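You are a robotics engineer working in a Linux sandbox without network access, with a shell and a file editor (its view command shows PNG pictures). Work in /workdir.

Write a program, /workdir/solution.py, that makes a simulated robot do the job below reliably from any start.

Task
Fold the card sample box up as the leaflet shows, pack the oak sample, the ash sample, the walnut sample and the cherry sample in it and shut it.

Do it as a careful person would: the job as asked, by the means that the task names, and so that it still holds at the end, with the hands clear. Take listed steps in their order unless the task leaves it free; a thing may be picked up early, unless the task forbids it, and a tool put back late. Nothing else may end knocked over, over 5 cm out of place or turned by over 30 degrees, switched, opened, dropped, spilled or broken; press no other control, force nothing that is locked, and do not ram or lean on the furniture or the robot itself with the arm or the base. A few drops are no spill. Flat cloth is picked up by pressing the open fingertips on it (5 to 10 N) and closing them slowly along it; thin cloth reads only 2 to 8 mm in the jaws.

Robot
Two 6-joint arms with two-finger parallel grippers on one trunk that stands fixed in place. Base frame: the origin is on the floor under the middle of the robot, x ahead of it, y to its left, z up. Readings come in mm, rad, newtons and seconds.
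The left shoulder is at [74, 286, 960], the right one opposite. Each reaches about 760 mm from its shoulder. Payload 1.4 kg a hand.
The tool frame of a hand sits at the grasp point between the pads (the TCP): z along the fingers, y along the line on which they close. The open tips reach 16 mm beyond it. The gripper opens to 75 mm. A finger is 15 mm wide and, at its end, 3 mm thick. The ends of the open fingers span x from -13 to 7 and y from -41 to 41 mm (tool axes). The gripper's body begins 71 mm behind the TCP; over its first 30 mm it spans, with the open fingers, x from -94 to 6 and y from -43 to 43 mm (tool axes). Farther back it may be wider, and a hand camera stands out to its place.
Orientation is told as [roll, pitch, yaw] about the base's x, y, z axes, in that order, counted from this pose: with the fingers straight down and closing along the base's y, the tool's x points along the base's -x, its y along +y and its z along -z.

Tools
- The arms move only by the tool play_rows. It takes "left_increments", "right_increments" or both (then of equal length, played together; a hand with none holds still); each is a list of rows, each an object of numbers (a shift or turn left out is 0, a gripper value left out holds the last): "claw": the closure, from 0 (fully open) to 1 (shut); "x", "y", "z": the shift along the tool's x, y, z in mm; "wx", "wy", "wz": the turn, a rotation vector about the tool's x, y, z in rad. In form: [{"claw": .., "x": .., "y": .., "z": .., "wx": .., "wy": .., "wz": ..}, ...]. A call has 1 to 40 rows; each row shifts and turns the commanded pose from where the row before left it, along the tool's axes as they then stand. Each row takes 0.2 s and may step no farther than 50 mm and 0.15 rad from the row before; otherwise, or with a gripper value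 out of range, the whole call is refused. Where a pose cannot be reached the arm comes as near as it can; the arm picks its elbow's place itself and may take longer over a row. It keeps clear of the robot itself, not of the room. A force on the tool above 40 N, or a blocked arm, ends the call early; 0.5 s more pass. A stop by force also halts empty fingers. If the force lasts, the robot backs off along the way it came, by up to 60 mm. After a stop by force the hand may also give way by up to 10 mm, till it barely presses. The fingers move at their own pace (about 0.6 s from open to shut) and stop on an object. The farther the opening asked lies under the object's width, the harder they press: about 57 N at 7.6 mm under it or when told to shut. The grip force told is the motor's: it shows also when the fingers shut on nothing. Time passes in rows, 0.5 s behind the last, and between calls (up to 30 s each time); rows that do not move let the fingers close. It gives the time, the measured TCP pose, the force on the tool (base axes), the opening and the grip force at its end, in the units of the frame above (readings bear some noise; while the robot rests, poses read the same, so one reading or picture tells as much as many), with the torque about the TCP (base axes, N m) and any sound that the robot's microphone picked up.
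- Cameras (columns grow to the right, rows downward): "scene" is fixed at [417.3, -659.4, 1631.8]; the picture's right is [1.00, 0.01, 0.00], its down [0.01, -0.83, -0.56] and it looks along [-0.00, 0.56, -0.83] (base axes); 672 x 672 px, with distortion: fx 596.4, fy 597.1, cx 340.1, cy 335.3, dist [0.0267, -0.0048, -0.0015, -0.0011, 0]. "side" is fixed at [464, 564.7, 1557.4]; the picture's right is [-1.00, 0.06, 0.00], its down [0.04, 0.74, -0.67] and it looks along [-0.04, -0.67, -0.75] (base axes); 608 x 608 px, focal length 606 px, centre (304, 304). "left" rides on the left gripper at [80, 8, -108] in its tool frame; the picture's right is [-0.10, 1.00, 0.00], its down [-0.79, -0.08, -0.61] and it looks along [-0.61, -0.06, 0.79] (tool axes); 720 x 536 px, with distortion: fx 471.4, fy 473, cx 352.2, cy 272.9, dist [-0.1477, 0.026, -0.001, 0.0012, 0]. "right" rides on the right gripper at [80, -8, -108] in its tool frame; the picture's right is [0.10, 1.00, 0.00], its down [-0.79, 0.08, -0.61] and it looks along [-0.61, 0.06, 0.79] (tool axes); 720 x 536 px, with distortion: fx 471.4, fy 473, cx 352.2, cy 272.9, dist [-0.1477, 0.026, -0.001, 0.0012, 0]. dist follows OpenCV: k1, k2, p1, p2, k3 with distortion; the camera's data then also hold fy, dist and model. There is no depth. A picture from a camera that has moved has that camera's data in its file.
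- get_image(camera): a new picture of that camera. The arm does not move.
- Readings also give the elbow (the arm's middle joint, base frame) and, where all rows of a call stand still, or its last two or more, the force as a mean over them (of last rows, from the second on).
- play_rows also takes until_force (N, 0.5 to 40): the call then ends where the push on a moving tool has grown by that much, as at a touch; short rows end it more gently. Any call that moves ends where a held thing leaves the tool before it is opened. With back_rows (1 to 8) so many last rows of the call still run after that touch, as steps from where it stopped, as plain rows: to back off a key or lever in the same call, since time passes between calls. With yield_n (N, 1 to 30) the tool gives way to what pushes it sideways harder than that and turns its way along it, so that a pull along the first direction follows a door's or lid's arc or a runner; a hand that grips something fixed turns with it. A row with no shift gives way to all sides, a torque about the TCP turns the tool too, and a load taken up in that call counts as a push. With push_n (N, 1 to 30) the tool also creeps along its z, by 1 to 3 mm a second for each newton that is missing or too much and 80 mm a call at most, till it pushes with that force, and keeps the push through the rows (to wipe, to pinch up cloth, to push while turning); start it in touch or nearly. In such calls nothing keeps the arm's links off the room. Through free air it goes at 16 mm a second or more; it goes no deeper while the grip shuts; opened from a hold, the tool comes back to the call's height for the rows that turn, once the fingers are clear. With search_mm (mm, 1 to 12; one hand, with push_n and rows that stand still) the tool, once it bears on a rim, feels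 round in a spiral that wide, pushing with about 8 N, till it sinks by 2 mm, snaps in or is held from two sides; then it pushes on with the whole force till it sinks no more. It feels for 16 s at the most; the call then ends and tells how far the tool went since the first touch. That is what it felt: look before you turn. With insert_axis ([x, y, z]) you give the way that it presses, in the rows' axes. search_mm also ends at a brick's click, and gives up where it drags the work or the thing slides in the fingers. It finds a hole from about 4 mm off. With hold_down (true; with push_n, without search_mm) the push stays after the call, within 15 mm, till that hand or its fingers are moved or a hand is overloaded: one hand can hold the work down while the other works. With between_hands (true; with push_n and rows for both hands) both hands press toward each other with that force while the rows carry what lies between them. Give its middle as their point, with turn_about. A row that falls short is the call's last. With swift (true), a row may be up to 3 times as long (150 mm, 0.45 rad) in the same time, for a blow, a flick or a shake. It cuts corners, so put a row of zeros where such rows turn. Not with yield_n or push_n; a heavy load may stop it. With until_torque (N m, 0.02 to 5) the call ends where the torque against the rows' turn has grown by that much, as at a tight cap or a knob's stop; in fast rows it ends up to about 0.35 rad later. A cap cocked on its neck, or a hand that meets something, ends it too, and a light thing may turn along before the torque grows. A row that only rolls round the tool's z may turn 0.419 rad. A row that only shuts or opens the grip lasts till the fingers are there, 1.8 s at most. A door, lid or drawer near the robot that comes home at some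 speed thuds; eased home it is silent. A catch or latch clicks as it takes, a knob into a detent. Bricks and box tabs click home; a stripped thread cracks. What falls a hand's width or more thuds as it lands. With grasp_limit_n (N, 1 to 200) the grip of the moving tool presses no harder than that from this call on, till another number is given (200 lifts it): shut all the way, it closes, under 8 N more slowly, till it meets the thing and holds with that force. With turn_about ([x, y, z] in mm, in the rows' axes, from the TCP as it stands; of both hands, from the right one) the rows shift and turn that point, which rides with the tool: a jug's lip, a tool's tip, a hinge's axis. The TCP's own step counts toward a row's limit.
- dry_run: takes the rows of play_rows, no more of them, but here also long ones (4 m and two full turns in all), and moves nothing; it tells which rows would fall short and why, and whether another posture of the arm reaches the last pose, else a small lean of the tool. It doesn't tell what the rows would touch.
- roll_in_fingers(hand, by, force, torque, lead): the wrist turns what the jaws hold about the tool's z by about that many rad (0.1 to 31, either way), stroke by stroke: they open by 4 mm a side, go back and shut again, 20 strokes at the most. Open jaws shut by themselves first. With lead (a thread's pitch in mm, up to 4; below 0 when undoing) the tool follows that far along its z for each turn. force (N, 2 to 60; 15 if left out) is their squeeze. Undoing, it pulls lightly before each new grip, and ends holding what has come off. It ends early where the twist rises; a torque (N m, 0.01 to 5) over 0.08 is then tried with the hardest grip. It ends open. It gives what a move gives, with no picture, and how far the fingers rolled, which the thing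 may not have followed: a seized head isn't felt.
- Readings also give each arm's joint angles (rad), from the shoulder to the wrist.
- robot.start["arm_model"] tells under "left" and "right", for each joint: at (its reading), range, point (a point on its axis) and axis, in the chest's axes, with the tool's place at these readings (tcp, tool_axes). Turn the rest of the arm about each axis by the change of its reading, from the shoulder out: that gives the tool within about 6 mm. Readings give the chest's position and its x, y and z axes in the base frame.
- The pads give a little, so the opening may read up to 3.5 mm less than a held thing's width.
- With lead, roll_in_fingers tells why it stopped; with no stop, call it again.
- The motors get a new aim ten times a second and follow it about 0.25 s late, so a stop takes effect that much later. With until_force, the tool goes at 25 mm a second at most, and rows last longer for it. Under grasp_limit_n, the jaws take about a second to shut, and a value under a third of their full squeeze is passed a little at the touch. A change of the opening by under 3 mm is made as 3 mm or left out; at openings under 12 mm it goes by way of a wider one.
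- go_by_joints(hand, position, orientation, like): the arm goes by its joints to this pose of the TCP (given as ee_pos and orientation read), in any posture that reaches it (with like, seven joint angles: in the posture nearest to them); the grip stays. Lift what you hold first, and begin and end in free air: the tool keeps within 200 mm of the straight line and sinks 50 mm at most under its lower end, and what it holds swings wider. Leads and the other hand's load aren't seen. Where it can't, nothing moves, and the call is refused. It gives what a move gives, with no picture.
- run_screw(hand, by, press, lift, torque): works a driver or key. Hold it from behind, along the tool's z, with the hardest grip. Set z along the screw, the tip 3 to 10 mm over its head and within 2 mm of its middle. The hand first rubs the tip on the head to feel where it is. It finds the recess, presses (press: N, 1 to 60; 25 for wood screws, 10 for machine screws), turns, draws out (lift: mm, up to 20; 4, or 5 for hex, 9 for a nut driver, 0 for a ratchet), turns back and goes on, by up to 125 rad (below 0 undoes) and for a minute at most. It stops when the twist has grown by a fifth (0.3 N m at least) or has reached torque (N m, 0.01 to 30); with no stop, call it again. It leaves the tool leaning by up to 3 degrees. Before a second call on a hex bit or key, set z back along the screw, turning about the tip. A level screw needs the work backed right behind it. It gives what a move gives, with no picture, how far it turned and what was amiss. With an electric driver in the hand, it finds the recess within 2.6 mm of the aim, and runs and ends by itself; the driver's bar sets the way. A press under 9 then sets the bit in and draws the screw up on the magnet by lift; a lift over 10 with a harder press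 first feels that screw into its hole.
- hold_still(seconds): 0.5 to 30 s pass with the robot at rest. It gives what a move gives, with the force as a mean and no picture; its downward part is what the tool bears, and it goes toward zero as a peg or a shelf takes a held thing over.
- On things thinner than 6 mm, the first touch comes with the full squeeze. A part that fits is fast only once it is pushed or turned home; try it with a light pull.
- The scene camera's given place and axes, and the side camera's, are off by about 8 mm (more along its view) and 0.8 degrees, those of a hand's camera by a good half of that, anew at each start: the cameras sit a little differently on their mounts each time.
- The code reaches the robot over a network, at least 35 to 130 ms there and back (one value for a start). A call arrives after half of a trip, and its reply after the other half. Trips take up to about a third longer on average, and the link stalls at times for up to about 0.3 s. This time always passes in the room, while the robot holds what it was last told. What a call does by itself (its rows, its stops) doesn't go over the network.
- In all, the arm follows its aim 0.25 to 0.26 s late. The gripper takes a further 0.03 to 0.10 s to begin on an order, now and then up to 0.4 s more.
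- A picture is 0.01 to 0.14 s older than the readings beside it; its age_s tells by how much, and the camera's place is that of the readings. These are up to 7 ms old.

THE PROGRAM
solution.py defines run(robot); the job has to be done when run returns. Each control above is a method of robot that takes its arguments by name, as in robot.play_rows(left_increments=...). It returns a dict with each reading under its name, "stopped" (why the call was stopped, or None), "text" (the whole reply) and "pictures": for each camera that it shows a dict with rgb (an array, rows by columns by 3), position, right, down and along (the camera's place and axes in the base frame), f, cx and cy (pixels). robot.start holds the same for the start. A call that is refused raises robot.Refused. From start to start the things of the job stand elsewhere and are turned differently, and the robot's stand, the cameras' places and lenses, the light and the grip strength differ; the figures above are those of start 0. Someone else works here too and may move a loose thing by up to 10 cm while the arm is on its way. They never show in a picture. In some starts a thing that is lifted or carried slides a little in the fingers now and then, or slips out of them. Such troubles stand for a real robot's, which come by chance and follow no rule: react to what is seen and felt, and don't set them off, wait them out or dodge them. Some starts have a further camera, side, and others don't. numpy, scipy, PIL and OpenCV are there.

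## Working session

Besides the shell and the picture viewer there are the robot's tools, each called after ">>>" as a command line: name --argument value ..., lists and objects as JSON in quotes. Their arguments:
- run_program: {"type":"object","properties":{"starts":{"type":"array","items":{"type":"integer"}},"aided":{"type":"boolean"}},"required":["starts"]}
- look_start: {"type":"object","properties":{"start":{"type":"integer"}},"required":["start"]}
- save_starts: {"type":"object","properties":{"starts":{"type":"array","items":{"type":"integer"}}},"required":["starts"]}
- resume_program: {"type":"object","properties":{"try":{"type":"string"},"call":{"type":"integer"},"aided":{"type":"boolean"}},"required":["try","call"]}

Start 0 reads:
clock: 0.0
left_ee_pos: [267.6, 54.5, 953.3]
left_orientation: [-0.02, -0.002, -0.002]
left_ft_force: [-0.1, 0.5, -0.4]
left_moment: [-0.01, 0.0, 0.0]
left_finger_gap: 74.9
left_grasp_force: 0.0
left_joint angles: [0.766, 0.293, 0.0, 1.593, 1.241, 1.559, 0.766]
left_elbow: [129.0, 232.9, 1213.0]
right_ee_pos: [226.5, -504.1, 986.0]
right_orientation: [-0.009, 0.002, -0.005]
right_ft_force: [-0.1, -0.4, -0.5]
right_moment: [-0.04, 0.0, -0.01]
right_finger_gap: 74.9
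right_grasp_force: 0.0
right_joint angles: [-0.766, 0.077, 0.0, 1.721, 1.339, 1.578, -0.761]
right_elbow: [89.1, -328.0, 1223.0]
chest position: [0.1, -0.1, 959.9]
chest axes: [[1.0, -0.0004, 0.0], [0.0004, 1.0, 0.0], [0.0, 0.0, 1.0]]
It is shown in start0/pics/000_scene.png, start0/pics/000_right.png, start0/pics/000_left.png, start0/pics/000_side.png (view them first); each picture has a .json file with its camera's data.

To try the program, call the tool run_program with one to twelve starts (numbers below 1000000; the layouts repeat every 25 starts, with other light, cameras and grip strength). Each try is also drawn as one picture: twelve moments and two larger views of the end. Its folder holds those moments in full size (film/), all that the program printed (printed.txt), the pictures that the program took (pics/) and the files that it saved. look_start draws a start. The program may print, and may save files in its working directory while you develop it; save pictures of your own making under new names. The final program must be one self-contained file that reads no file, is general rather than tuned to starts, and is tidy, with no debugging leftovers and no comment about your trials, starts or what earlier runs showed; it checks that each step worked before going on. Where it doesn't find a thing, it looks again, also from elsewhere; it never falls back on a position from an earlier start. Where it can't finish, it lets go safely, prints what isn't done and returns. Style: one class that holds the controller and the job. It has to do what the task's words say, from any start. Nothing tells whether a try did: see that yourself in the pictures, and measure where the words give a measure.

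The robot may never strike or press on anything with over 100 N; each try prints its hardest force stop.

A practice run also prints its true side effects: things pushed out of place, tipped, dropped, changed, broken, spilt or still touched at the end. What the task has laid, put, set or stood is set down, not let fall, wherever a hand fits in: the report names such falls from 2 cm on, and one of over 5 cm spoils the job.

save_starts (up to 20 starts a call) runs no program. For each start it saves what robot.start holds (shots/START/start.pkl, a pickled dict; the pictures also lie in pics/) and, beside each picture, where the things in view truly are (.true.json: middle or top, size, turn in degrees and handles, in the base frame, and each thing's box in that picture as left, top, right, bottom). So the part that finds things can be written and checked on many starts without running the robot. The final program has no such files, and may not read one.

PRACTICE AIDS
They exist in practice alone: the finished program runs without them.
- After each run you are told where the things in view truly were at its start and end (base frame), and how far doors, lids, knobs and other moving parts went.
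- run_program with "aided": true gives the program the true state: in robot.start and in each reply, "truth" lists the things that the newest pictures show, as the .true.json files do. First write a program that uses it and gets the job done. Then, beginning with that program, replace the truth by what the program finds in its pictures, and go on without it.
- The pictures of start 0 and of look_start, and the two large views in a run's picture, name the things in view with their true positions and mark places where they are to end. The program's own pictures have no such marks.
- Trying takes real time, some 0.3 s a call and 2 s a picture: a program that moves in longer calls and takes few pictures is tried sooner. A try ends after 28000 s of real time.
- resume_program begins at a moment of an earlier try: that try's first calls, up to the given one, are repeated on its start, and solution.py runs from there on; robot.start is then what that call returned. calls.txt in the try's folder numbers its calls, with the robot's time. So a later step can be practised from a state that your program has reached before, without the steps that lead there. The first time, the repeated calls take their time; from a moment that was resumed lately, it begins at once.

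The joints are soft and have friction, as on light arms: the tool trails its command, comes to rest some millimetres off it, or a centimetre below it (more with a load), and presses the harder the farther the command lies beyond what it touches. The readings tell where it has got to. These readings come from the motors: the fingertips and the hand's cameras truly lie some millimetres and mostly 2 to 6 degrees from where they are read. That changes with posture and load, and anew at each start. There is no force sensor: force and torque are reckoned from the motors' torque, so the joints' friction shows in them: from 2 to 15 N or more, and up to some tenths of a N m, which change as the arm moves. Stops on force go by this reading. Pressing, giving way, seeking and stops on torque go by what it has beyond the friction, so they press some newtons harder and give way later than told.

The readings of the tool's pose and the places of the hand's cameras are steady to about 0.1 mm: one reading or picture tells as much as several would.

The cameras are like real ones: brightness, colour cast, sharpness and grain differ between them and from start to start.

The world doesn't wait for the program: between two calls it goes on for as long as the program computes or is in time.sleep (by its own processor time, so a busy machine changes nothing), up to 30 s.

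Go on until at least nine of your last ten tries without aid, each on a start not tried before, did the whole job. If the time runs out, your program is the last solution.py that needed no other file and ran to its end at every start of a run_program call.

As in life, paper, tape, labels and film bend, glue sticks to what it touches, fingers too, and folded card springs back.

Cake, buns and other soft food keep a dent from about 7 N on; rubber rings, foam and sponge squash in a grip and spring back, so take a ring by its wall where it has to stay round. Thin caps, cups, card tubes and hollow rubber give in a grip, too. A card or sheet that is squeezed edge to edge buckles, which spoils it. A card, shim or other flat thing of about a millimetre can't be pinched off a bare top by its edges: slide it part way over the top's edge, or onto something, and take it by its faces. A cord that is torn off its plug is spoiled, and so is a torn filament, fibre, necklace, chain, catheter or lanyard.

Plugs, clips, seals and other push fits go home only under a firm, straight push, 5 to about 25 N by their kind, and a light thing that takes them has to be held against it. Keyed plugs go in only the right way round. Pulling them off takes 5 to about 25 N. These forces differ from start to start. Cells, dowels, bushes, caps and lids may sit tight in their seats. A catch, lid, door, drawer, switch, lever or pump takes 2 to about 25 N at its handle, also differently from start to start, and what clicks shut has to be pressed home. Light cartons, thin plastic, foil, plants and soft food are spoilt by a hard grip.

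```bash
cd /workdir; ls -laR . | head -60; cat start0/pics/*.json; nproc; free -g; python3 -c "import cv2, scipy, numpy; print(cv2.__version__, scipy.__version__, numpy.__version__)"
```

```text
.:
total 16
drwxr-xr-x  4 agent agent 4096 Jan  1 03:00 .
drwxr-xr-x 22 root  root  4096 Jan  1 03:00 ..
drwxr-xr-x  2 agent agent 4096 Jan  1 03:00 pics
drwxr-xr-x  3 agent agent 4096 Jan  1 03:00 start0

./pics:
total 8
drwxr-xr-x 2 agent agent 4096 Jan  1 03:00 .
drwxr-xr-x 4 agent agent 4096 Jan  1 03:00 ..

./start0:
total 12
drwxr-xr-x 3 agent agent 4096 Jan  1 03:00 .
drwxr-xr-x 4 agent agent 4096 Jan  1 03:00 ..
drwxr-xr-x 2 agent agent 4096 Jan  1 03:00 pics

./start0/pics:
total 2240
drwxr-xr-x 2 agent agent   4096 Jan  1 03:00 .
drwxr-xr-x 3 agent agent   4096 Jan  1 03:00 ..
-rw-r--r-- 1 agent agent    274 Jan  1  1970 000_left.json
-rw-r--r-- 1 agent agent 547250 Jan  1  1970 000_left.png
-rw-r--r-- 1 agent agent    275 Jan  1  1970 000_right.json
-rw-r--r-- 1 agent agent 477422 Jan  1  1970 000_right.png
-rw-r--r-- 1 agent agent    273 Jan  1  1970 000_scene.json
-rw-r--r-- 1 agent agent 639881 Jan  1  1970 000_scene.png
-rw-r--r-- 1 agent agent    194 Jan  1  1970 000_side.json
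-rw-r--r-- 1 agent agent 595692 Jan  1  1970 000_side.png
{"position": [187.8, 64.6, 1061.1], "right": [0.0995, 0.9948, -0.0193], "down": [0.7848, -0.0666, 0.6161], "along": [0.6116, -0.0765, -0.7874], "f": 471.4, "cx": 352.2, "cy": 272.9, "fy": 473.0, "dist": [-0.1477, 0.026, -0.001, 0.0012, 0], "model": "radial", "age_s": 0.024}{"position": [146.9, -510.7, 1094.7], "right": [-0.0915, 0.9958, -0.0081], "down": [0.7876, 0.0774, 0.6114], "along": [0.6094, 0.0497, -0.7913], "f": 471.4, "cx": 352.2, "cy": 272.9, "fy": 473.0, "dist": [-0.1477, 0.026, -0.001, 0.0012, 0], "model": "radial", "age_s": 0.044}{"position": [417.3, -659.4, 1631.8], "right": [1.0, 0.0069, 0.0], "down": [0.0057, -0.8288, -0.5595], "along": [-0.0039, 0.5595, -0.8288], "f": 596.4, "cx": 340.1, "cy": 335.3, "fy": 597.1, "dist": [0.0267, -0.0048, -0.0015, -0.0011, 0], "model": "radial", "age_s": 0.091}{"position": [464.0, 564.7, 1557.4], "right": [-0.9983, 0.059, 0.0], "down": [0.044, 0.7442, -0.6665], "along": [-0.0394, -0.6653, -0.7455], "f": 605.5, "cx": 304.0, "cy": 304.0, "age_s": 0.076}2
               total        used        free      shared  buff/cache   available
Mem:               3           0           3           0           0           3
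Swap:              0           0           0
4.12.0 1.16.1 2.3.5
```

View /workdir/start0/pics/000_scene.png

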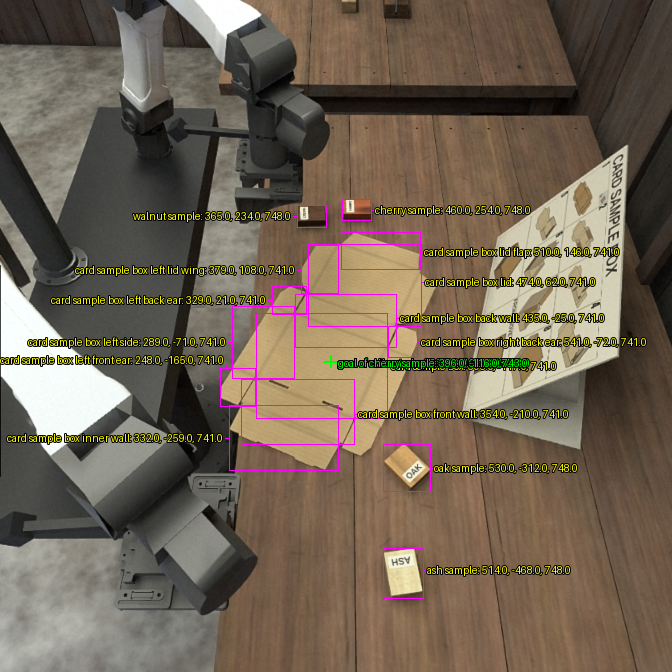

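View /workdir/start0/pics/000_right.png

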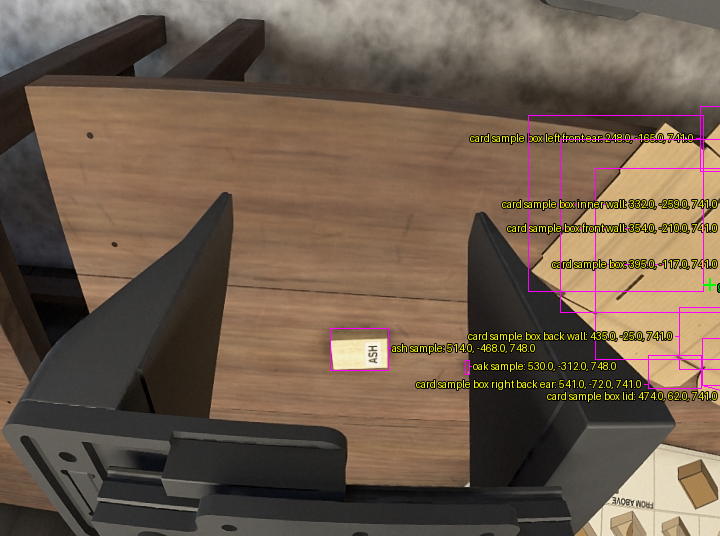

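View /workdir/start0/pics/000_left.png

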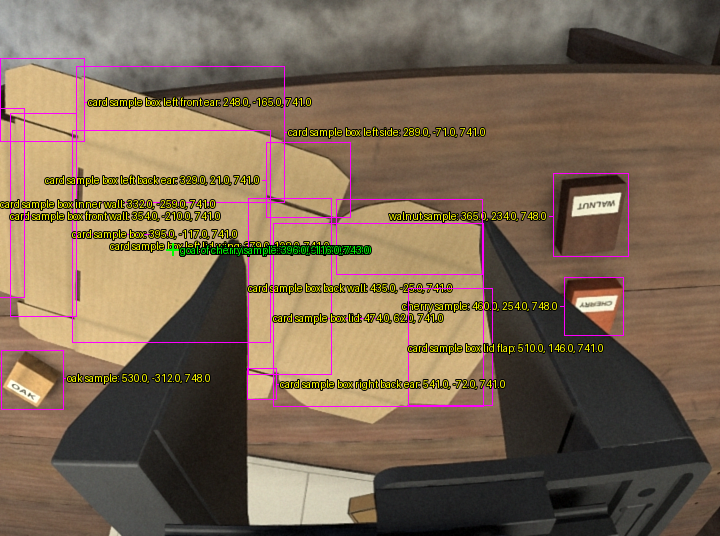

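View /workdir/start0/pics/000_side.png

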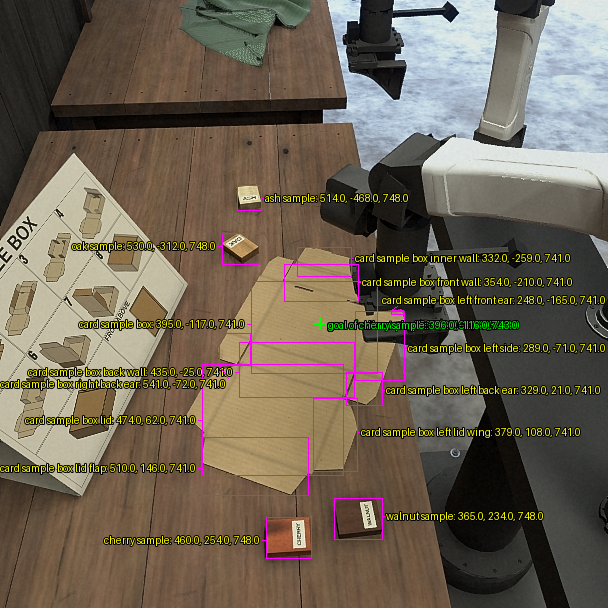

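>>> save_starts --starts '[0,1,2,3,4,5,6,7,8,9,10,11,12,13,14,15,16,17,18,19]'

```text
shots/0: start.pkl, pics/000_scene.true.json, pics/000_right.true.json, pics/000_left.true.json, pics/000_side.true.json
shots/1: start.pkl, pics/000_scene.true.json, pics/000_right.true.json, pics/000_left.true.json, pics/000_side.true.json
shots/2: start.pkl, pics/000_scene.true.json, pics/000_right.true.json, pics/000_left.true.json, pics/000_side.true.json
shots/3: start.pkl, pics/000_scene.true.json, pics/000_right.true.json, pics/000_left.true.json, pics/000_side.true.json
shots/4: start.pkl, pics/000_scene.true.json, pics/000_right.true.json, pics/000_left.true.json, pics/000_side.true.json
shots/5: start.pkl, pics/000_scene.true.json, pics/000_right.true.json, pics/000_left.true.json, pics/000_side.true.json
shots/6: start.pkl, pics/000_scene.true.json, pics/000_right.true.json, pics/000_left.true.json, pics/000_side.true.json
shots/7: start.pkl, pics/000_scene.true.json, pics/000_right.true.json, pics/000_left.true.json, pics/000_side.true.json
shots/8: start.pkl, pics/000_scene.true.json, pics/000_right.true.json, pics/000_left.true.json, pics/000_side.true.json
shots/9: start.pkl, pics/000_scene.true.json, pics/000_right.true.json, pics/000_left.true.json, pics/000_side.true.json
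shots/10: start.pkl, pics/000_scene.true.json, pics/000_right.true.json, pics/000_left.true.json, pics/000_side.true.json
shots/11: start.pkl, pics/000_scene.true.json, pics/000_right.true.json, pics/000_left.true.json, pics/000_side.true.json
shots/12: start.pkl, pics/000_scene.true.json, pics/000_right.true.json, pics/000_left.true.json, pics/000_side.true.json
shots/13: start.pkl, pics/000_scene.true.json, pics/000_right.true.json, pics/000_left.true.json, pics/000_side.true.json
shots/14: start.pkl, pics/000_scene.true.json, pics/000_right.true.json, pics/000_left.true.json, pics/000_side.true.json
shots/15: start.pkl, pics/000_scene.true.json, pics/000_right.true.json, pics/000_left.true.json, pics/000_side.true.json
shots/16: start.pkl, pics/000_scene.true.json, pics/000_right.true.json, pics/000_left.true.json, pics/000_side.true.json
shots/17: start.pkl, pics/000_scene.true.json, pics/000_right.true.json, pics/000_left.true.json, pics/000_side.true.json
shots/18: start.pkl, pics/000_scene.true.json, pics/000_right.true.json, pics/000_left.true.json, pics/000_side.true.json
shots/19: start.pkl, pics/000_scene.true.json, pics/000_right.true.json, pics/000_left.true.json, pics/000_side.true.json
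```

```bash
cd /workdir; ls shots/0 shots/0/pics; cat shots/0/pics/000_scene.true.json; echo; python3 -c "
import pickle
d=pickle.load(open('shots/0/start.pkl','rb'))
for k,v in d.items():
    if k=='pictures':
        for c,p in v.items(): print(c,{a:(b.shape if hasattr(b,'shape') and a=='rgb' else b) for a,b in p.items()})
    else: print(k,':',v)
"
```

```text
shots/0:
pics
start.pkl

shots/0/pics:
000_left.json
000_left.png
000_left.true.json
000_right.json
000_right.png
000_right.true.json
000_scene.json
000_scene.png
000_scene.true.json
000_side.json
000_side.png
000_side.true.json
{"time_s": 0.0, "things": [{"name": "card sample box", "centre": [395.0, -117.0, 741.0], "size": [183.0, 153.0, 3.0], "yaw": -24.0, "tilt": 0, "foot_top_z": [740.0, 743.0], "box": [256, 313, 387, 418]}, {"name": "oak sample", "centre": [530.0, -312.0, 748.0], "size": [44.0, 58.0, 17.0], "yaw": 42.0, "tilt": 0, "foot_top_z": [740.0, 757.0], "box": [383, 444, 430, 491]}, {"name": "card sample box inside", "top": [396.0, -116.0, 743.0], "size": [156.0, 116.0], "yaw": -24.0}, {"name": "ash sample", "centre": [514.0, -468.0, 748.0], "size": [44.0, 58.0, 17.0], "yaw": -172.0, "tilt": 0, "foot_top_z": [740.0, 757.0], "box": [383, 548, 423, 598]}, {"name": "walnut sample", "centre": [365.0, 234.0, 748.0], "size": [44.0, 58.0, 17.0], "yaw": -86.0, "tilt": 0, "foot_top_z": [740.0, 757.0], "box": [297, 205, 326, 227]}, {"name": "cherry sample", "centre": [460.0, 254.0, 748.0], "size": [44.0, 58.0, 17.0], "yaw": -89.0, "tilt": 0, "foot_top_z": [740.0, 757.0], "box": [342, 199, 371, 220]}, {"name": "card sample box left back ear", "centre": [329.0, 21.0, 741.0], "handles": [[347.0, 36.0, 741.0]], "moves": "turns", "axis": [0.92, -0.4, 0.0], "pivot": [318.0, -3.0, 741.0], "now": 0.0, "shut_open": [90.0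, 0.0], "box": [272, 286, 306, 314]}, {"name": "card sample box left lid wing", "centre": [379.0, 108.0, 741.0], "handles": [[371.0, 123.0, 741.0]], "moves": "turns", "axis": [0.4, 0.92, 0.0], "pivot": [394.0, 97.0, 741.0], "now": 0.0, "shut_open": [90.0, 0.0], "box": [301, 245, 338, 293]}, {"name": "card sample box left side", "centre": [289.0, -71.0, 741.0], "moves": "turns", "axis": [0.4, 0.92, 0.0], "pivot": [311.0, -80.0, 741.0], "now": 0.0, "shut_open": [90.0, 0.0], "box": [232, 306, 294, 378]}, {"name": "card sample box back wall", "centre": [435.0, -25.0, 741.0], "moves": "turns", "axis": [0.92, -0.4, 0.0], "pivot": [426.0, -47.0, 741.0], "now": -0.0, "shut_open": [90.0, 0.0], "box": [295, 294, 396, 347]}, {"name": "card sample box lid", "centre": [474.0, 62.0, 741.0], "moves": "turns", "axis": [0.92, -0.4, 0.0], "pivot": [445.0, -3.0, 741.0], "now": 0.0, "shut_open": [90.0, 0.0], "box": [308, 244, 421, 326]}, {"name": "card sample box left front ear", "centre": [248.0, -165.0, 741.0], "handles": [[248.0, -189.0, 741.0]], "moves": "turns", "axis": [-0.92, 0.4, 0.0], "pivot": [259.0, -137.0, 741.0], "now": -0.0, "shut_open": [90.0, 0.0], "box": [220, 368, 255, 406]}, {"name": "card sample box lid flap", "centre": [510.0, 146.0, 741.0], "handles": [[515.0, 157.0, 741.0]], "moves": "turns", "axis": [0.92, -0.4, 0.0], "pivot": [503.0, 128.0, 741.0], "now": 0.0, "shut_open": [90.0, 0.0], "box": [341, 232, 420, 269]}, {"name": "card sample box front wall", "centre": [354.0, -210.0, 741.0], "moves": "turns", "axis": [-0.92, 0.4, 0.0], "pivot": [364.0, -187.0, 741.0], "now": -0.0, "shut_open": [90.0, 0.0], "box": [241, 379, 354, 444]}, {"name": "card sample box inner wall", "centre": [332.0, -259.0, 741.0], "handles": [[326.0, -274.0, 741.0]], "moves": "turns", "axis": [-0.92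, 0.4, 0.0], "pivot": [342.0, -238.0, 741.0], "now": 0.0, "shut_open": [90.0, 0.0], "box": [229, 405, 338, 470]}, {"name": "card sample box right back ear", "centre": [541.0, -72.0, 741.0], "handles": [[545.0, -52.0, 741.0]], "moves": "turns", "axis": [0.92, -0.4, 0.0], "pivot": [531.0, -97.0, 741.0], "now": 0.0, "shut_open": [90.0, 0.0], "box": [388, 326, 417, 357]}]}
stopped : None
text : clock: 0.0
left_ee_pos: [267.6, 54.5, 953.3]
left_orientation: [-0.02, -0.002, -0.002]
left_ft_force: [-0.1, 0.5, -0.4]
left_moment: [-0.01, 0.0, 0.0]
left_finger_gap: 74.9
left_grasp_force: 0.0
left_joint angles: [0.766, 0.293, 0.0, 1.593, 1.241, 1.559, 0.766]
left_elbow: [129.0, 232.9, 1213.0]
right_ee_pos: [226.5, -504.1, 986.0]
right_orientation: [-0.009, 0.002, -0.005]
right_ft_force: [-0.1, -0.4, -0.5]
right_moment: [-0.04, 0.0, -0.01]
right_finger_gap: 74.9
right_grasp_force: 0.0
right_joint angles: [-0.766, 0.077, 0.0, 1.721, 1.339, 1.578, -0.761]
right_elbow: [89.1, -328.0, 1223.0]
chest position: [0.1, -0.1, 959.9]
chest axes: [[1.0, -0.0004, 0.0], [0.0004, 1.0, 0.0], [0.0, 0.0, 1.0]]
clock : 0.0
left_ee_pos : [267.6, 54.5, 953.3]
left_orientation : [-0.02, -0.002, -0.002]
left_ft_force : [-0.1, 0.5, -0.4]
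left_moment : [-0.01, 0.0, 0.0]
left_finger_gap : 74.9
left_grasp_force : 0.0
left_joint angles : [0.766, 0.293, 0.0, 1.593, 1.241, 1.559, 0.766]
left_elbow : [129.0, 232.9, 1213.0]
right_ee_pos : [226.5, -504.1, 986.0]
right_orientation : [-0.009, 0.002, -0.005]
right_ft_force : [-0.1, -0.4, -0.5]
right_moment : [-0.04, 0.0, -0.01]
right_finger_gap : 74.9
right_grasp_force : 0.0
right_joint angles : [-0.766, 0.077, 0.0, 1.721, 1.339, 1.578, -0.761]
right_elbow : [89.1, -328.0, 1223.0]
chest position : [0.1, -0.1, 959.9]
chest axes : [[1.0, -0.0004, 0.0], [0.0004, 1.0, 0.0], [0.0, 0.0, 1.0]]
scene {'position': array([ 417.3, -659.4, 1631.8]), 'right': array([1.    , 0.0069, 0.    ]), 'down': array([ 0.0057, -0.8288, -0.5595]), 'along': array([-0.0039,  0.5595, -0.8288]), 'f': 596.4, 'cx': 340.1, 'cy': 335.3, 'fy': 597.1, 'dist': array([ 0.0267, -0.0048, -0.0015, -0.0011,  0.    ]), 'model': 'radial', 'age_s': 0.091, 'rgb': (672, 672, 3)}
right {'position': array([ 146.9, -510.7, 1094.7]), 'right': array([-0.0915,  0.9958, -0.0081]), 'down': array([0.7876, 0.0774, 0.6114]), 'along': array([ 0.6094,  0.0497, -0.7913]), 'f': 471.4, 'cx': 352.2, 'cy': 272.9, 'fy': 473.0, 'dist': array([-0.1477,  0.026 , -0.001 ,  0.0012,  0.    ]), 'model': 'radial', 'age_s': 0.044, 'rgb': (536, 720, 3)}
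left {'position': array([ 187.8,   64.6, 1061.1]), 'right': array([ 0.0995,  0.9948, -0.0193]), 'down': array([ 0.7848, -0.0666,  0.6161]), 'along': array([ 0.6116, -0.0765, -0.7874]), 'f': 471.4, 'cx': 352.2, 'cy': 272.9, 'fy': 473.0, 'dist': array([-0.1477,  0.026 , -0.001 ,  0.0012,  0.    ]), 'model': 'radial', 'age_s': 0.024, 'rgb': (536, 720, 3)}
side {'position': array([ 464. ,  564.7, 1557.4]), 'right': array([-0.9983,  0.059 ,  0.    ]), 'down': array([ 0.044 ,  0.7442, -0.6665]), 'along': array([-0.0394, -0.6653, -0.7455]), 'f': 605.5, 'cx': 304.0, 'cy': 304.0, 'age_s': 0.076, 'rgb': (608, 608, 3)}
arm_model : {'left': {'at': [0.7669, 0.29304, 0.0, 1.59349, 1.24023, 1.55823, 0.76603], 'range': [[-2.58309, 3.01942], [-1.53589, 2.05949], [0.0, 0.0], [0.03491, 3.05433], [-1.53589, 1.53589], [0.03491, 3.10669], [-2.05949, 2.05949]], 'point': [[60.0, 300.0, -40.9], [74.4, 286.1, 0.0], [74.4, 286.1, 0.0], [129.3, 233.2, 252.7], [310.4, 58.7, 233.7], [339.7, 30.5, 160.3], [311.3, 57.2, 124.4]], 'axis': [[0.0, 0.0, -1.0], [0.6939, 0.7201, 0.0], [0.0, 0.0, 0.0], [0.6939, 0.7201, 0.0], [0.6939, 0.7201, 0.0], [0.72, -0.6938, 0.0149], [-0.002, 0.0194, 0.9998]], 'slides': [False, False, False, False, False, False, False], 'tcp': [267.6, 54.7, -6.6], 'tool_axes': [[-1.0, 0.001, -0.002], [0.001, 0.9998, -0.0194], [0.002, -0.0194, -0.9998]]}, 'right': {'at': [-0.76568, 0.07714, 0.0, 1.72177, 1.33814, 1.5776, -0.76096], 'range': [[-2.58309, 3.01942], [-1.53589, 2.05949], [0.0, 0.0], [0.03491, 3.05433], [-1.53589, 1.53589], [0.03491, 3.10669], [-2.05949, 2.05949]], 'point': [[60.0, -300.0, -40.9], [74.4, -313.8, 0.0], [74.4, -313.8, 0.0], [89.1, -328.0, 263.2], [271.0, -502.7, 266.3], [299.7, -530.4, 192.4], [271.1, -503.3, 157.0]], 'axis': [[0.0, 0.0, 1.0], [0.693, 0.7209, 0.0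], [0.0, 0.0, 0.0], [0.693, 0.7209, 0.0], [0.693, 0.7209, 0.0], [-0.7209, 0.693, -0.0046], [-0.0014, -0.0081, -1.0]], 'slides': [False, False, False, False, False, False, False], 'tcp': [226.9, -504.1, 26.0], 'tool_axes': [[-1.0, 0.0047, 0.0014], [0.0047, 1.0, -0.0081], [-0.0014, -0.0081, -1.0]]}}
```

>>> save_starts --starts '[20,21,22,23,24]'

```text
shots/20: start.pkl, pics/000_scene.true.json, pics/000_right.true.json, pics/000_left.true.json, pics/000_side.true.json
shots/21: start.pkl, pics/000_scene.true.json, pics/000_right.true.json, pics/000_left.true.json, pics/000_side.true.json
shots/22: start.pkl, pics/000_scene.true.json, pics/000_right.true.json, pics/000_left.true.json, pics/000_side.true.json
shots/23: start.pkl, pics/000_scene.true.json, pics/000_right.true.json, pics/000_left.true.json, pics/000_side.true.json
shots/24: start.pkl, pics/000_scene.true.json, pics/000_right.true.json, pics/000_left.true.json, pics/000_side.true.json
```

```bash
cd /workdir; mkdir -p v; cat > mont.py <<'E'
import sys,cv2,numpy as np
def mont(files,cols,scale=1.0,labels=None):
    ims=[cv2.imread(f) if isinstance(f,str) else f for f in files]
    ims=[cv2.resize(i,None,fx=scale,fy=scale,interpolation=cv2.INTER_AREA if scale<1 else cv2.INTER_CUBIC) if i is not None else np.zeros((10,10,3),np.uint8) for i in ims]
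    h=max(i.shape[0] for i in ims); w=max(i.shape[1] for i in ims)
    rows=(len(ims)+cols-1)//cols
    o=np.zeros((rows*h,cols*w,3),np.uint8)
    for k,i in enumerate(ims):
        r,c=divmod(k,cols); o[r*h:r*h+i.shape[0],c*w:c*w+i.shape[1]]=i
        if labels: cv2.putText(o,str(labels[k]),(c*w+4,r*h+18),0,0.55,(0,255,255),2)
    return o
E
python3 -c "
from mont import *
import os
cv2.imwrite('v/a.png',mont([f'shots/{i}/pics/000_scene.png' for i in range(12)],4,0.7,list(range(12))))
cv2.imwrite('v/b.png',mont([f'shots/{i}/pics/000_scene.png' for i in range(12,25)],5,0.58,list(range(12,25))))
print([os.path.exists(f'shots/{i}/pics/000_side.png') for i in range(25)])
import json
for i in range(25):
    T={}
    for c in ['scene','side','left','right']:
        try:
            for t in json.load(open(f'shots/{i}/pics/000_{c}.true.json'))['things']: T[t['name']]=t
        except Exception as e: pass
    b=T['card sample box']
    print(i,b['centre'],b['size'],b['yaw'],T['card sample box inside']['size'],[(n.split()[0],T[n]['centre'],T[n]['size'],T[n]['yaw']) for n in T if n.endswith('sample')], [n for n in T if not n.endswith('sample') and not n.startswith('card sample box')])
"
```

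```text
[True, True, True, True, True, True, True, True, True, True, True, True, True, True, True, True, True, True, True, True, True, True, True, True, True]
0 [395.0, -117.0, 741.0] [183.0, 153.0, 3.0] -24.0 [156.0, 116.0] [('oak', [530.0, -312.0, 748.0], [44.0, 58.0, 17.0], 42.0), ('ash', [514.0, -468.0, 748.0], [44.0, 58.0, 17.0], -172.0), ('walnut', [365.0, 234.0, 748.0], [44.0, 58.0, 17.0], -86.0), ('cherry', [460.0, 254.0, 748.0], [44.0, 58.0, 17.0], -89.0)] []
1 [467.0, 1.0, 741.0] [183.0, 153.0, 3.0] -1.0 [156.0, 116.0] [('oak', [578.0, -382.0, 748.0], [44.0, 58.0, 17.0], 118.0), ('ash', [425.0, -283.0, 748.0], [44.0, 58.0, 17.0], -22.0), ('walnut', [309.0, 160.0, 748.0], [44.0, 58.0, 17.0], -68.0), ('cherry', [510.0, 429.0, 748.0], [44.0, 58.0, 17.0], 1.0)] []
2 [457.0, -10.0, 741.0] [183.0, 153.0, 3.0] 10.0 [156.0, 116.0] [('oak', [637.0, -257.0, 748.0], [44.0, 58.0, 17.0], 111.0), ('ash', [428.0, -258.0, 748.0], [44.0, 58.0, 17.0], 161.0), ('walnut', [479.0, 378.0, 748.0], [44.0, 58.0, 17.0], 49.0), ('cherry', [379.0, 437.0, 748.0], [44.0, 58.0, 17.0], 38.0)] []
3 [392.0, -55.0, 741.0] [183.0, 153.0, 3.0] 15.0 [156.0, 116.0] [('oak', [589.0, -384.0, 748.0], [44.0, 58.0, 17.0], 150.0), ('ash', [473.0, -299.0, 748.0], [44.0, 58.0, 17.0], 1.0), ('walnut', [297.0, 332.0, 748.0], [44.0, 58.0, 17.0], -18.0), ('cherry', [521.0, 434.0, 748.0], [44.0, 58.0, 17.0], 94.0)] []
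4 [487.0, 102.0, 741.0] [183.0, 153.0, 3.0] 168.0 [156.0, 116.0] [('oak', [598.0, -271.0, 748.0], [44.0, 58.0, 17.0], 45.0), ('ash', [300.0, -210.0, 748.0], [44.0, 58.0, 17.0], 28.0), ('walnut', [392.0, 334.0, 748.0], [44.0, 58.0, 17.0], 158.0), ('cherry', [515.0, 566.0, 748.0], [44.0, 58.0, 17.0], -171.0)] []
5 [461.0, -126.0, 741.0] [183.0, 153.0, 3.0] -27.0 [156.0, 116.0] [('oak', [586.0, -474.0, 748.0], [44.0, 58.0, 17.0], 112.0), ('ash', [533.0, -375.0, 748.0], [44.0, 58.0, 17.0], 38.0), ('walnut', [405.0, 203.0, 748.0], [44.0, 58.0, 17.0], 171.0), ('cherry', [630.0, 284.0, 748.0], [44.0, 58.0, 17.0], -57.0)] []
6 [391.0, -31.0, 741.0] [183.0, 153.0, 3.0] -6.0 [156.0, 116.0] [('oak', [589.0, -332.0, 748.0], [44.0, 58.0, 17.0], 140.0), ('ash', [398.0, -295.0, 748.0], [44.0, 58.0, 17.0], 46.0), ('walnut', [460.0, 360.0, 748.0], [44.0, 58.0, 17.0], 170.0), ('cherry', [354.0, 374.0, 748.0], [44.0, 58.0, 17.0], -96.0)] []
7 [411.0, -67.0, 741.0] [183.0, 153.0, 3.0] 21.0 [156.0, 116.0] [('oak', [446.0, -445.0, 748.0], [44.0, 58.0, 17.0], 107.0), ('ash', [512.0, -525.0, 748.0], [44.0, 58.0, 17.0], 65.0), ('walnut', [336.0, 342.0, 748.0], [44.0, 58.0, 17.0], -62.0), ('cherry', [497.0, 273.0, 748.0], [44.0, 58.0, 17.0], -97.0)] []
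8 [514.0, 74.0, 741.0] [183.0, 153.0, 3.0] 151.0 [156.0, 116.0] [('oak', [516.0, -287.0, 748.0], [44.0, 58.0, 17.0], -34.0), ('ash', [433.0, -335.0, 748.0], [44.0, 58.0, 17.0], -87.0), ('walnut', [417.0, 335.0, 748.0], [44.0, 58.0, 17.0], -153.0), ('cherry', [633.0, 371.0, 748.0], [44.0, 58.0, 17.0], 82.0)] []
9 [482.0, -110.0, 741.0] [183.0, 153.0, 3.0] 35.0 [156.0, 116.0] [('oak', [588.0, -423.0, 748.0], [44.0, 58.0, 17.0], 10.0), ('ash', [497.0, -401.0, 748.0], [44.0, 58.0, 17.0], -171.0), ('walnut', [475.0, 310.0, 748.0], [44.0, 58.0, 17.0], -111.0), ('cherry', [527.0, 174.0, 748.0], [44.0, 58.0, 17.0], 4.0)] []
10 [463.0, -30.0, 741.0] [183.0, 153.0, 3.0] -14.0 [156.0, 116.0] [('oak', [412.0, -383.0, 748.0], [44.0, 58.0, 17.0], -138.0), ('ash', [717.0, -310.0, 748.0], [44.0, 58.0, 17.0], 111.0), ('walnut', [605.0, 448.0, 748.0], [44.0, 58.0, 17.0], -19.0), ('cherry', [465.0, 336.0, 748.0], [44.0, 58.0, 17.0], -115.0)] []
11 [400.0, -243.0, 741.0] [183.0, 153.0, 3.0] 44.0 [156.0, 116.0] [('oak', [332.0, -466.0, 748.0], [44.0, 58.0, 17.0], 78.0), ('ash', [571.0, -423.0, 748.0], [44.0, 58.0, 17.0], -92.0), ('walnut', [527.0, 228.0, 748.0], [44.0, 58.0, 17.0], -2.0), ('cherry', [548.0, 124.0, 748.0], [44.0, 58.0, 17.0], 29.0)] []
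12 [445.0, -132.0, 741.0] [183.0, 153.0, 3.0] 14.0 [156.0, 116.0] [('oak', [467.0, -399.0, 748.0], [44.0, 58.0, 17.0], -169.0), ('ash', [367.0, -400.0, 748.0], [44.0, 58.0, 17.0], 130.0), ('walnut', [411.0, 349.0, 748.0], [44.0, 58.0, 17.0], 45.0), ('cherry', [485.0, 234.0, 748.0], [44.0, 58.0, 17.0], 20.0)] []
13 [463.0, 20.0, 741.0] [183.0, 153.0, 3.0] -7.0 [156.0, 116.0] [('oak', [492.0, -314.0, 748.0], [44.0, 58.0, 17.0], 80.0), ('ash', [580.0, -331.0, 748.0], [44.0, 58.0, 17.0], 22.0), ('walnut', [450.0, 513.0, 748.0], [44.0, 58.0, 17.0], 146.0), ('cherry', [644.0, 311.0, 748.0], [44.0, 58.0, 17.0], -39.0)] []
14 [466.0, -101.0, 741.0] [183.0, 153.0, 3.0] 44.0 [156.0, 116.0] [('oak', [475.0, -405.0, 748.0], [44.0, 58.0, 17.0], 70.0), ('ash', [372.0, -536.0, 748.0], [44.0, 58.0, 17.0], 75.0), ('walnut', [528.0, 223.0, 748.0], [44.0, 58.0, 17.0], 65.0), ('cherry', [632.0, 124.0, 748.0], [44.0, 58.0, 17.0], 76.0)] []
15 [458.0, 7.0, 741.0] [183.0, 153.0, 3.0] -28.0 [156.0, 116.0] [('oak', [333.0, -243.0, 748.0], [44.0, 58.0, 17.0], -31.0), ('ash', [532.0, -269.0, 748.0], [44.0, 58.0, 17.0], -15.0), ('walnut', [474.0, 372.0, 748.0], [44.0, 58.0, 17.0], 8.0), ('cherry', [439.0, 495.0, 748.0], [44.0, 58.0, 17.0], 17.0)] []
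16 [461.0, -120.0, 741.0] [183.0, 153.0, 3.0] 138.0 [156.0, 116.0] [('oak', [391.0, -466.0, 748.0], [44.0, 58.0, 17.0], 53.0), ('ash', [557.0, -433.0, 748.0], [44.0, 58.0, 17.0], -152.0), ('walnut', [355.0, 116.0, 748.0], [44.0, 58.0, 17.0], 178.0), ('cherry', [472.0, 186.0, 748.0], [44.0, 58.0, 17.0], -127.0)] []
17 [445.0, -144.0, 741.0] [183.0, 153.0, 3.0] 20.0 [156.0, 116.0] [('oak', [361.0, -535.0, 748.0], [44.0, 58.0, 17.0], -30.0), ('ash', [480.0, -516.0, 748.0], [44.0, 58.0, 17.0], -2.0), ('walnut', [485.0, 396.0, 748.0], [44.0, 58.0, 17.0], -68.0), ('cherry', [433.0, 237.0, 748.0], [44.0, 58.0, 17.0], 118.0)] []
18 [508.0, 30.0, 741.0] [183.0, 153.0, 3.0] 168.0 [156.0, 116.0] [('oak', [356.0, -604.0, 748.0], [44.0, 58.0, 17.0], -120.0), ('ash', [402.0, -481.0, 748.0], [44.0, 58.0, 17.0], 2.0), ('walnut', [313.0, -42.0, 748.0], [44.0, 58.0, 17.0], -169.0), ('cherry', [676.0, 231.0, 748.0], [44.0, 58.0, 17.0], 70.0)] []
19 [355.0, -59.0, 741.0] [183.0, 153.0, 3.0] -26.0 [156.0, 116.0] [('oak', [487.0, -287.0, 748.0], [44.0, 58.0, 17.0], -78.0), ('ash', [403.0, -425.0, 748.0], [44.0, 58.0, 17.0], 176.0), ('walnut', [336.0, 339.0, 748.0], [44.0, 58.0, 17.0], -70.0), ('cherry', [584.0, 232.0, 748.0], [44.0, 58.0, 17.0], 18.0)] []
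20 [453.0, -221.0, 741.0] [183.0, 153.0, 3.0] 0.0 [156.0, 116.0] [('oak', [454.0, -592.0, 748.0], [44.0, 58.0, 17.0], 21.0), ('ash', [677.0, -409.0, 748.0], [44.0, 58.0, 17.0], 165.0), ('walnut', [429.0, 338.0, 748.0], [44.0, 58.0, 17.0], -95.0), ('cherry', [535.0, 317.0, 748.0], [44.0, 58.0, 17.0], -140.0)] []
21 [503.0, -29.0, 741.0] [183.0, 153.0, 3.0] -24.0 [156.0, 116.0] [('oak', [608.0, -420.0, 748.0], [44.0, 58.0, 17.0], 26.0), ('ash', [369.0, -435.0, 748.0], [44.0, 58.0, 17.0], -142.0), ('walnut', [322.0, 283.0, 748.0], [44.0, 58.0, 17.0], 95.0), ('cherry', [390.0, 383.0, 748.0], [44.0, 58.0, 17.0], -57.0)] []
22 [378.0, 69.0, 741.0] [183.0, 153.0, 3.0] 11.0 [156.0, 116.0] [('oak', [288.0, -363.0, 748.0], [44.0, 58.0, 17.0], -58.0), ('ash', [508.0, -248.0, 748.0], [44.0, 58.0, 17.0], -108.0), ('walnut', [304.0, 492.0, 748.0], [44.0, 58.0, 17.0], -126.0), ('cherry', [536.0, 406.0, 748.0], [44.0, 58.0, 17.0], -101.0)] []
23 [461.0, -178.0, 741.0] [183.0, 153.0, 3.0] -40.0 [156.0, 116.0] [('oak', [621.0, -424.0, 748.0], [44.0, 58.0, 17.0], 17.0), ('ash', [421.0, -472.0, 748.0], [44.0, 58.0, 17.0], -24.0), ('walnut', [353.0, 194.0, 748.0], [44.0, 58.0, 17.0], -75.0), ('cherry', [493.0, 341.0, 748.0], [44.0, 58.0, 17.0], 152.0)] []
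24 [420.0, -10.0, 741.0] [183.0, 153.0, 3.0] 9.0 [156.0, 116.0] [('oak', [431.0, -473.0, 748.0], [44.0, 58.0, 17.0], -111.0), ('ash', [632.0, -460.0, 748.0], [44.0, 58.0, 17.0], -154.0), ('walnut', [376.0, 373.0, 748.0], [44.0, 58.0, 17.0], -165.0), ('cherry', [461.0, 467.0, 748.0], [44.0, 58.0, 17.0], 67.0)] []
```

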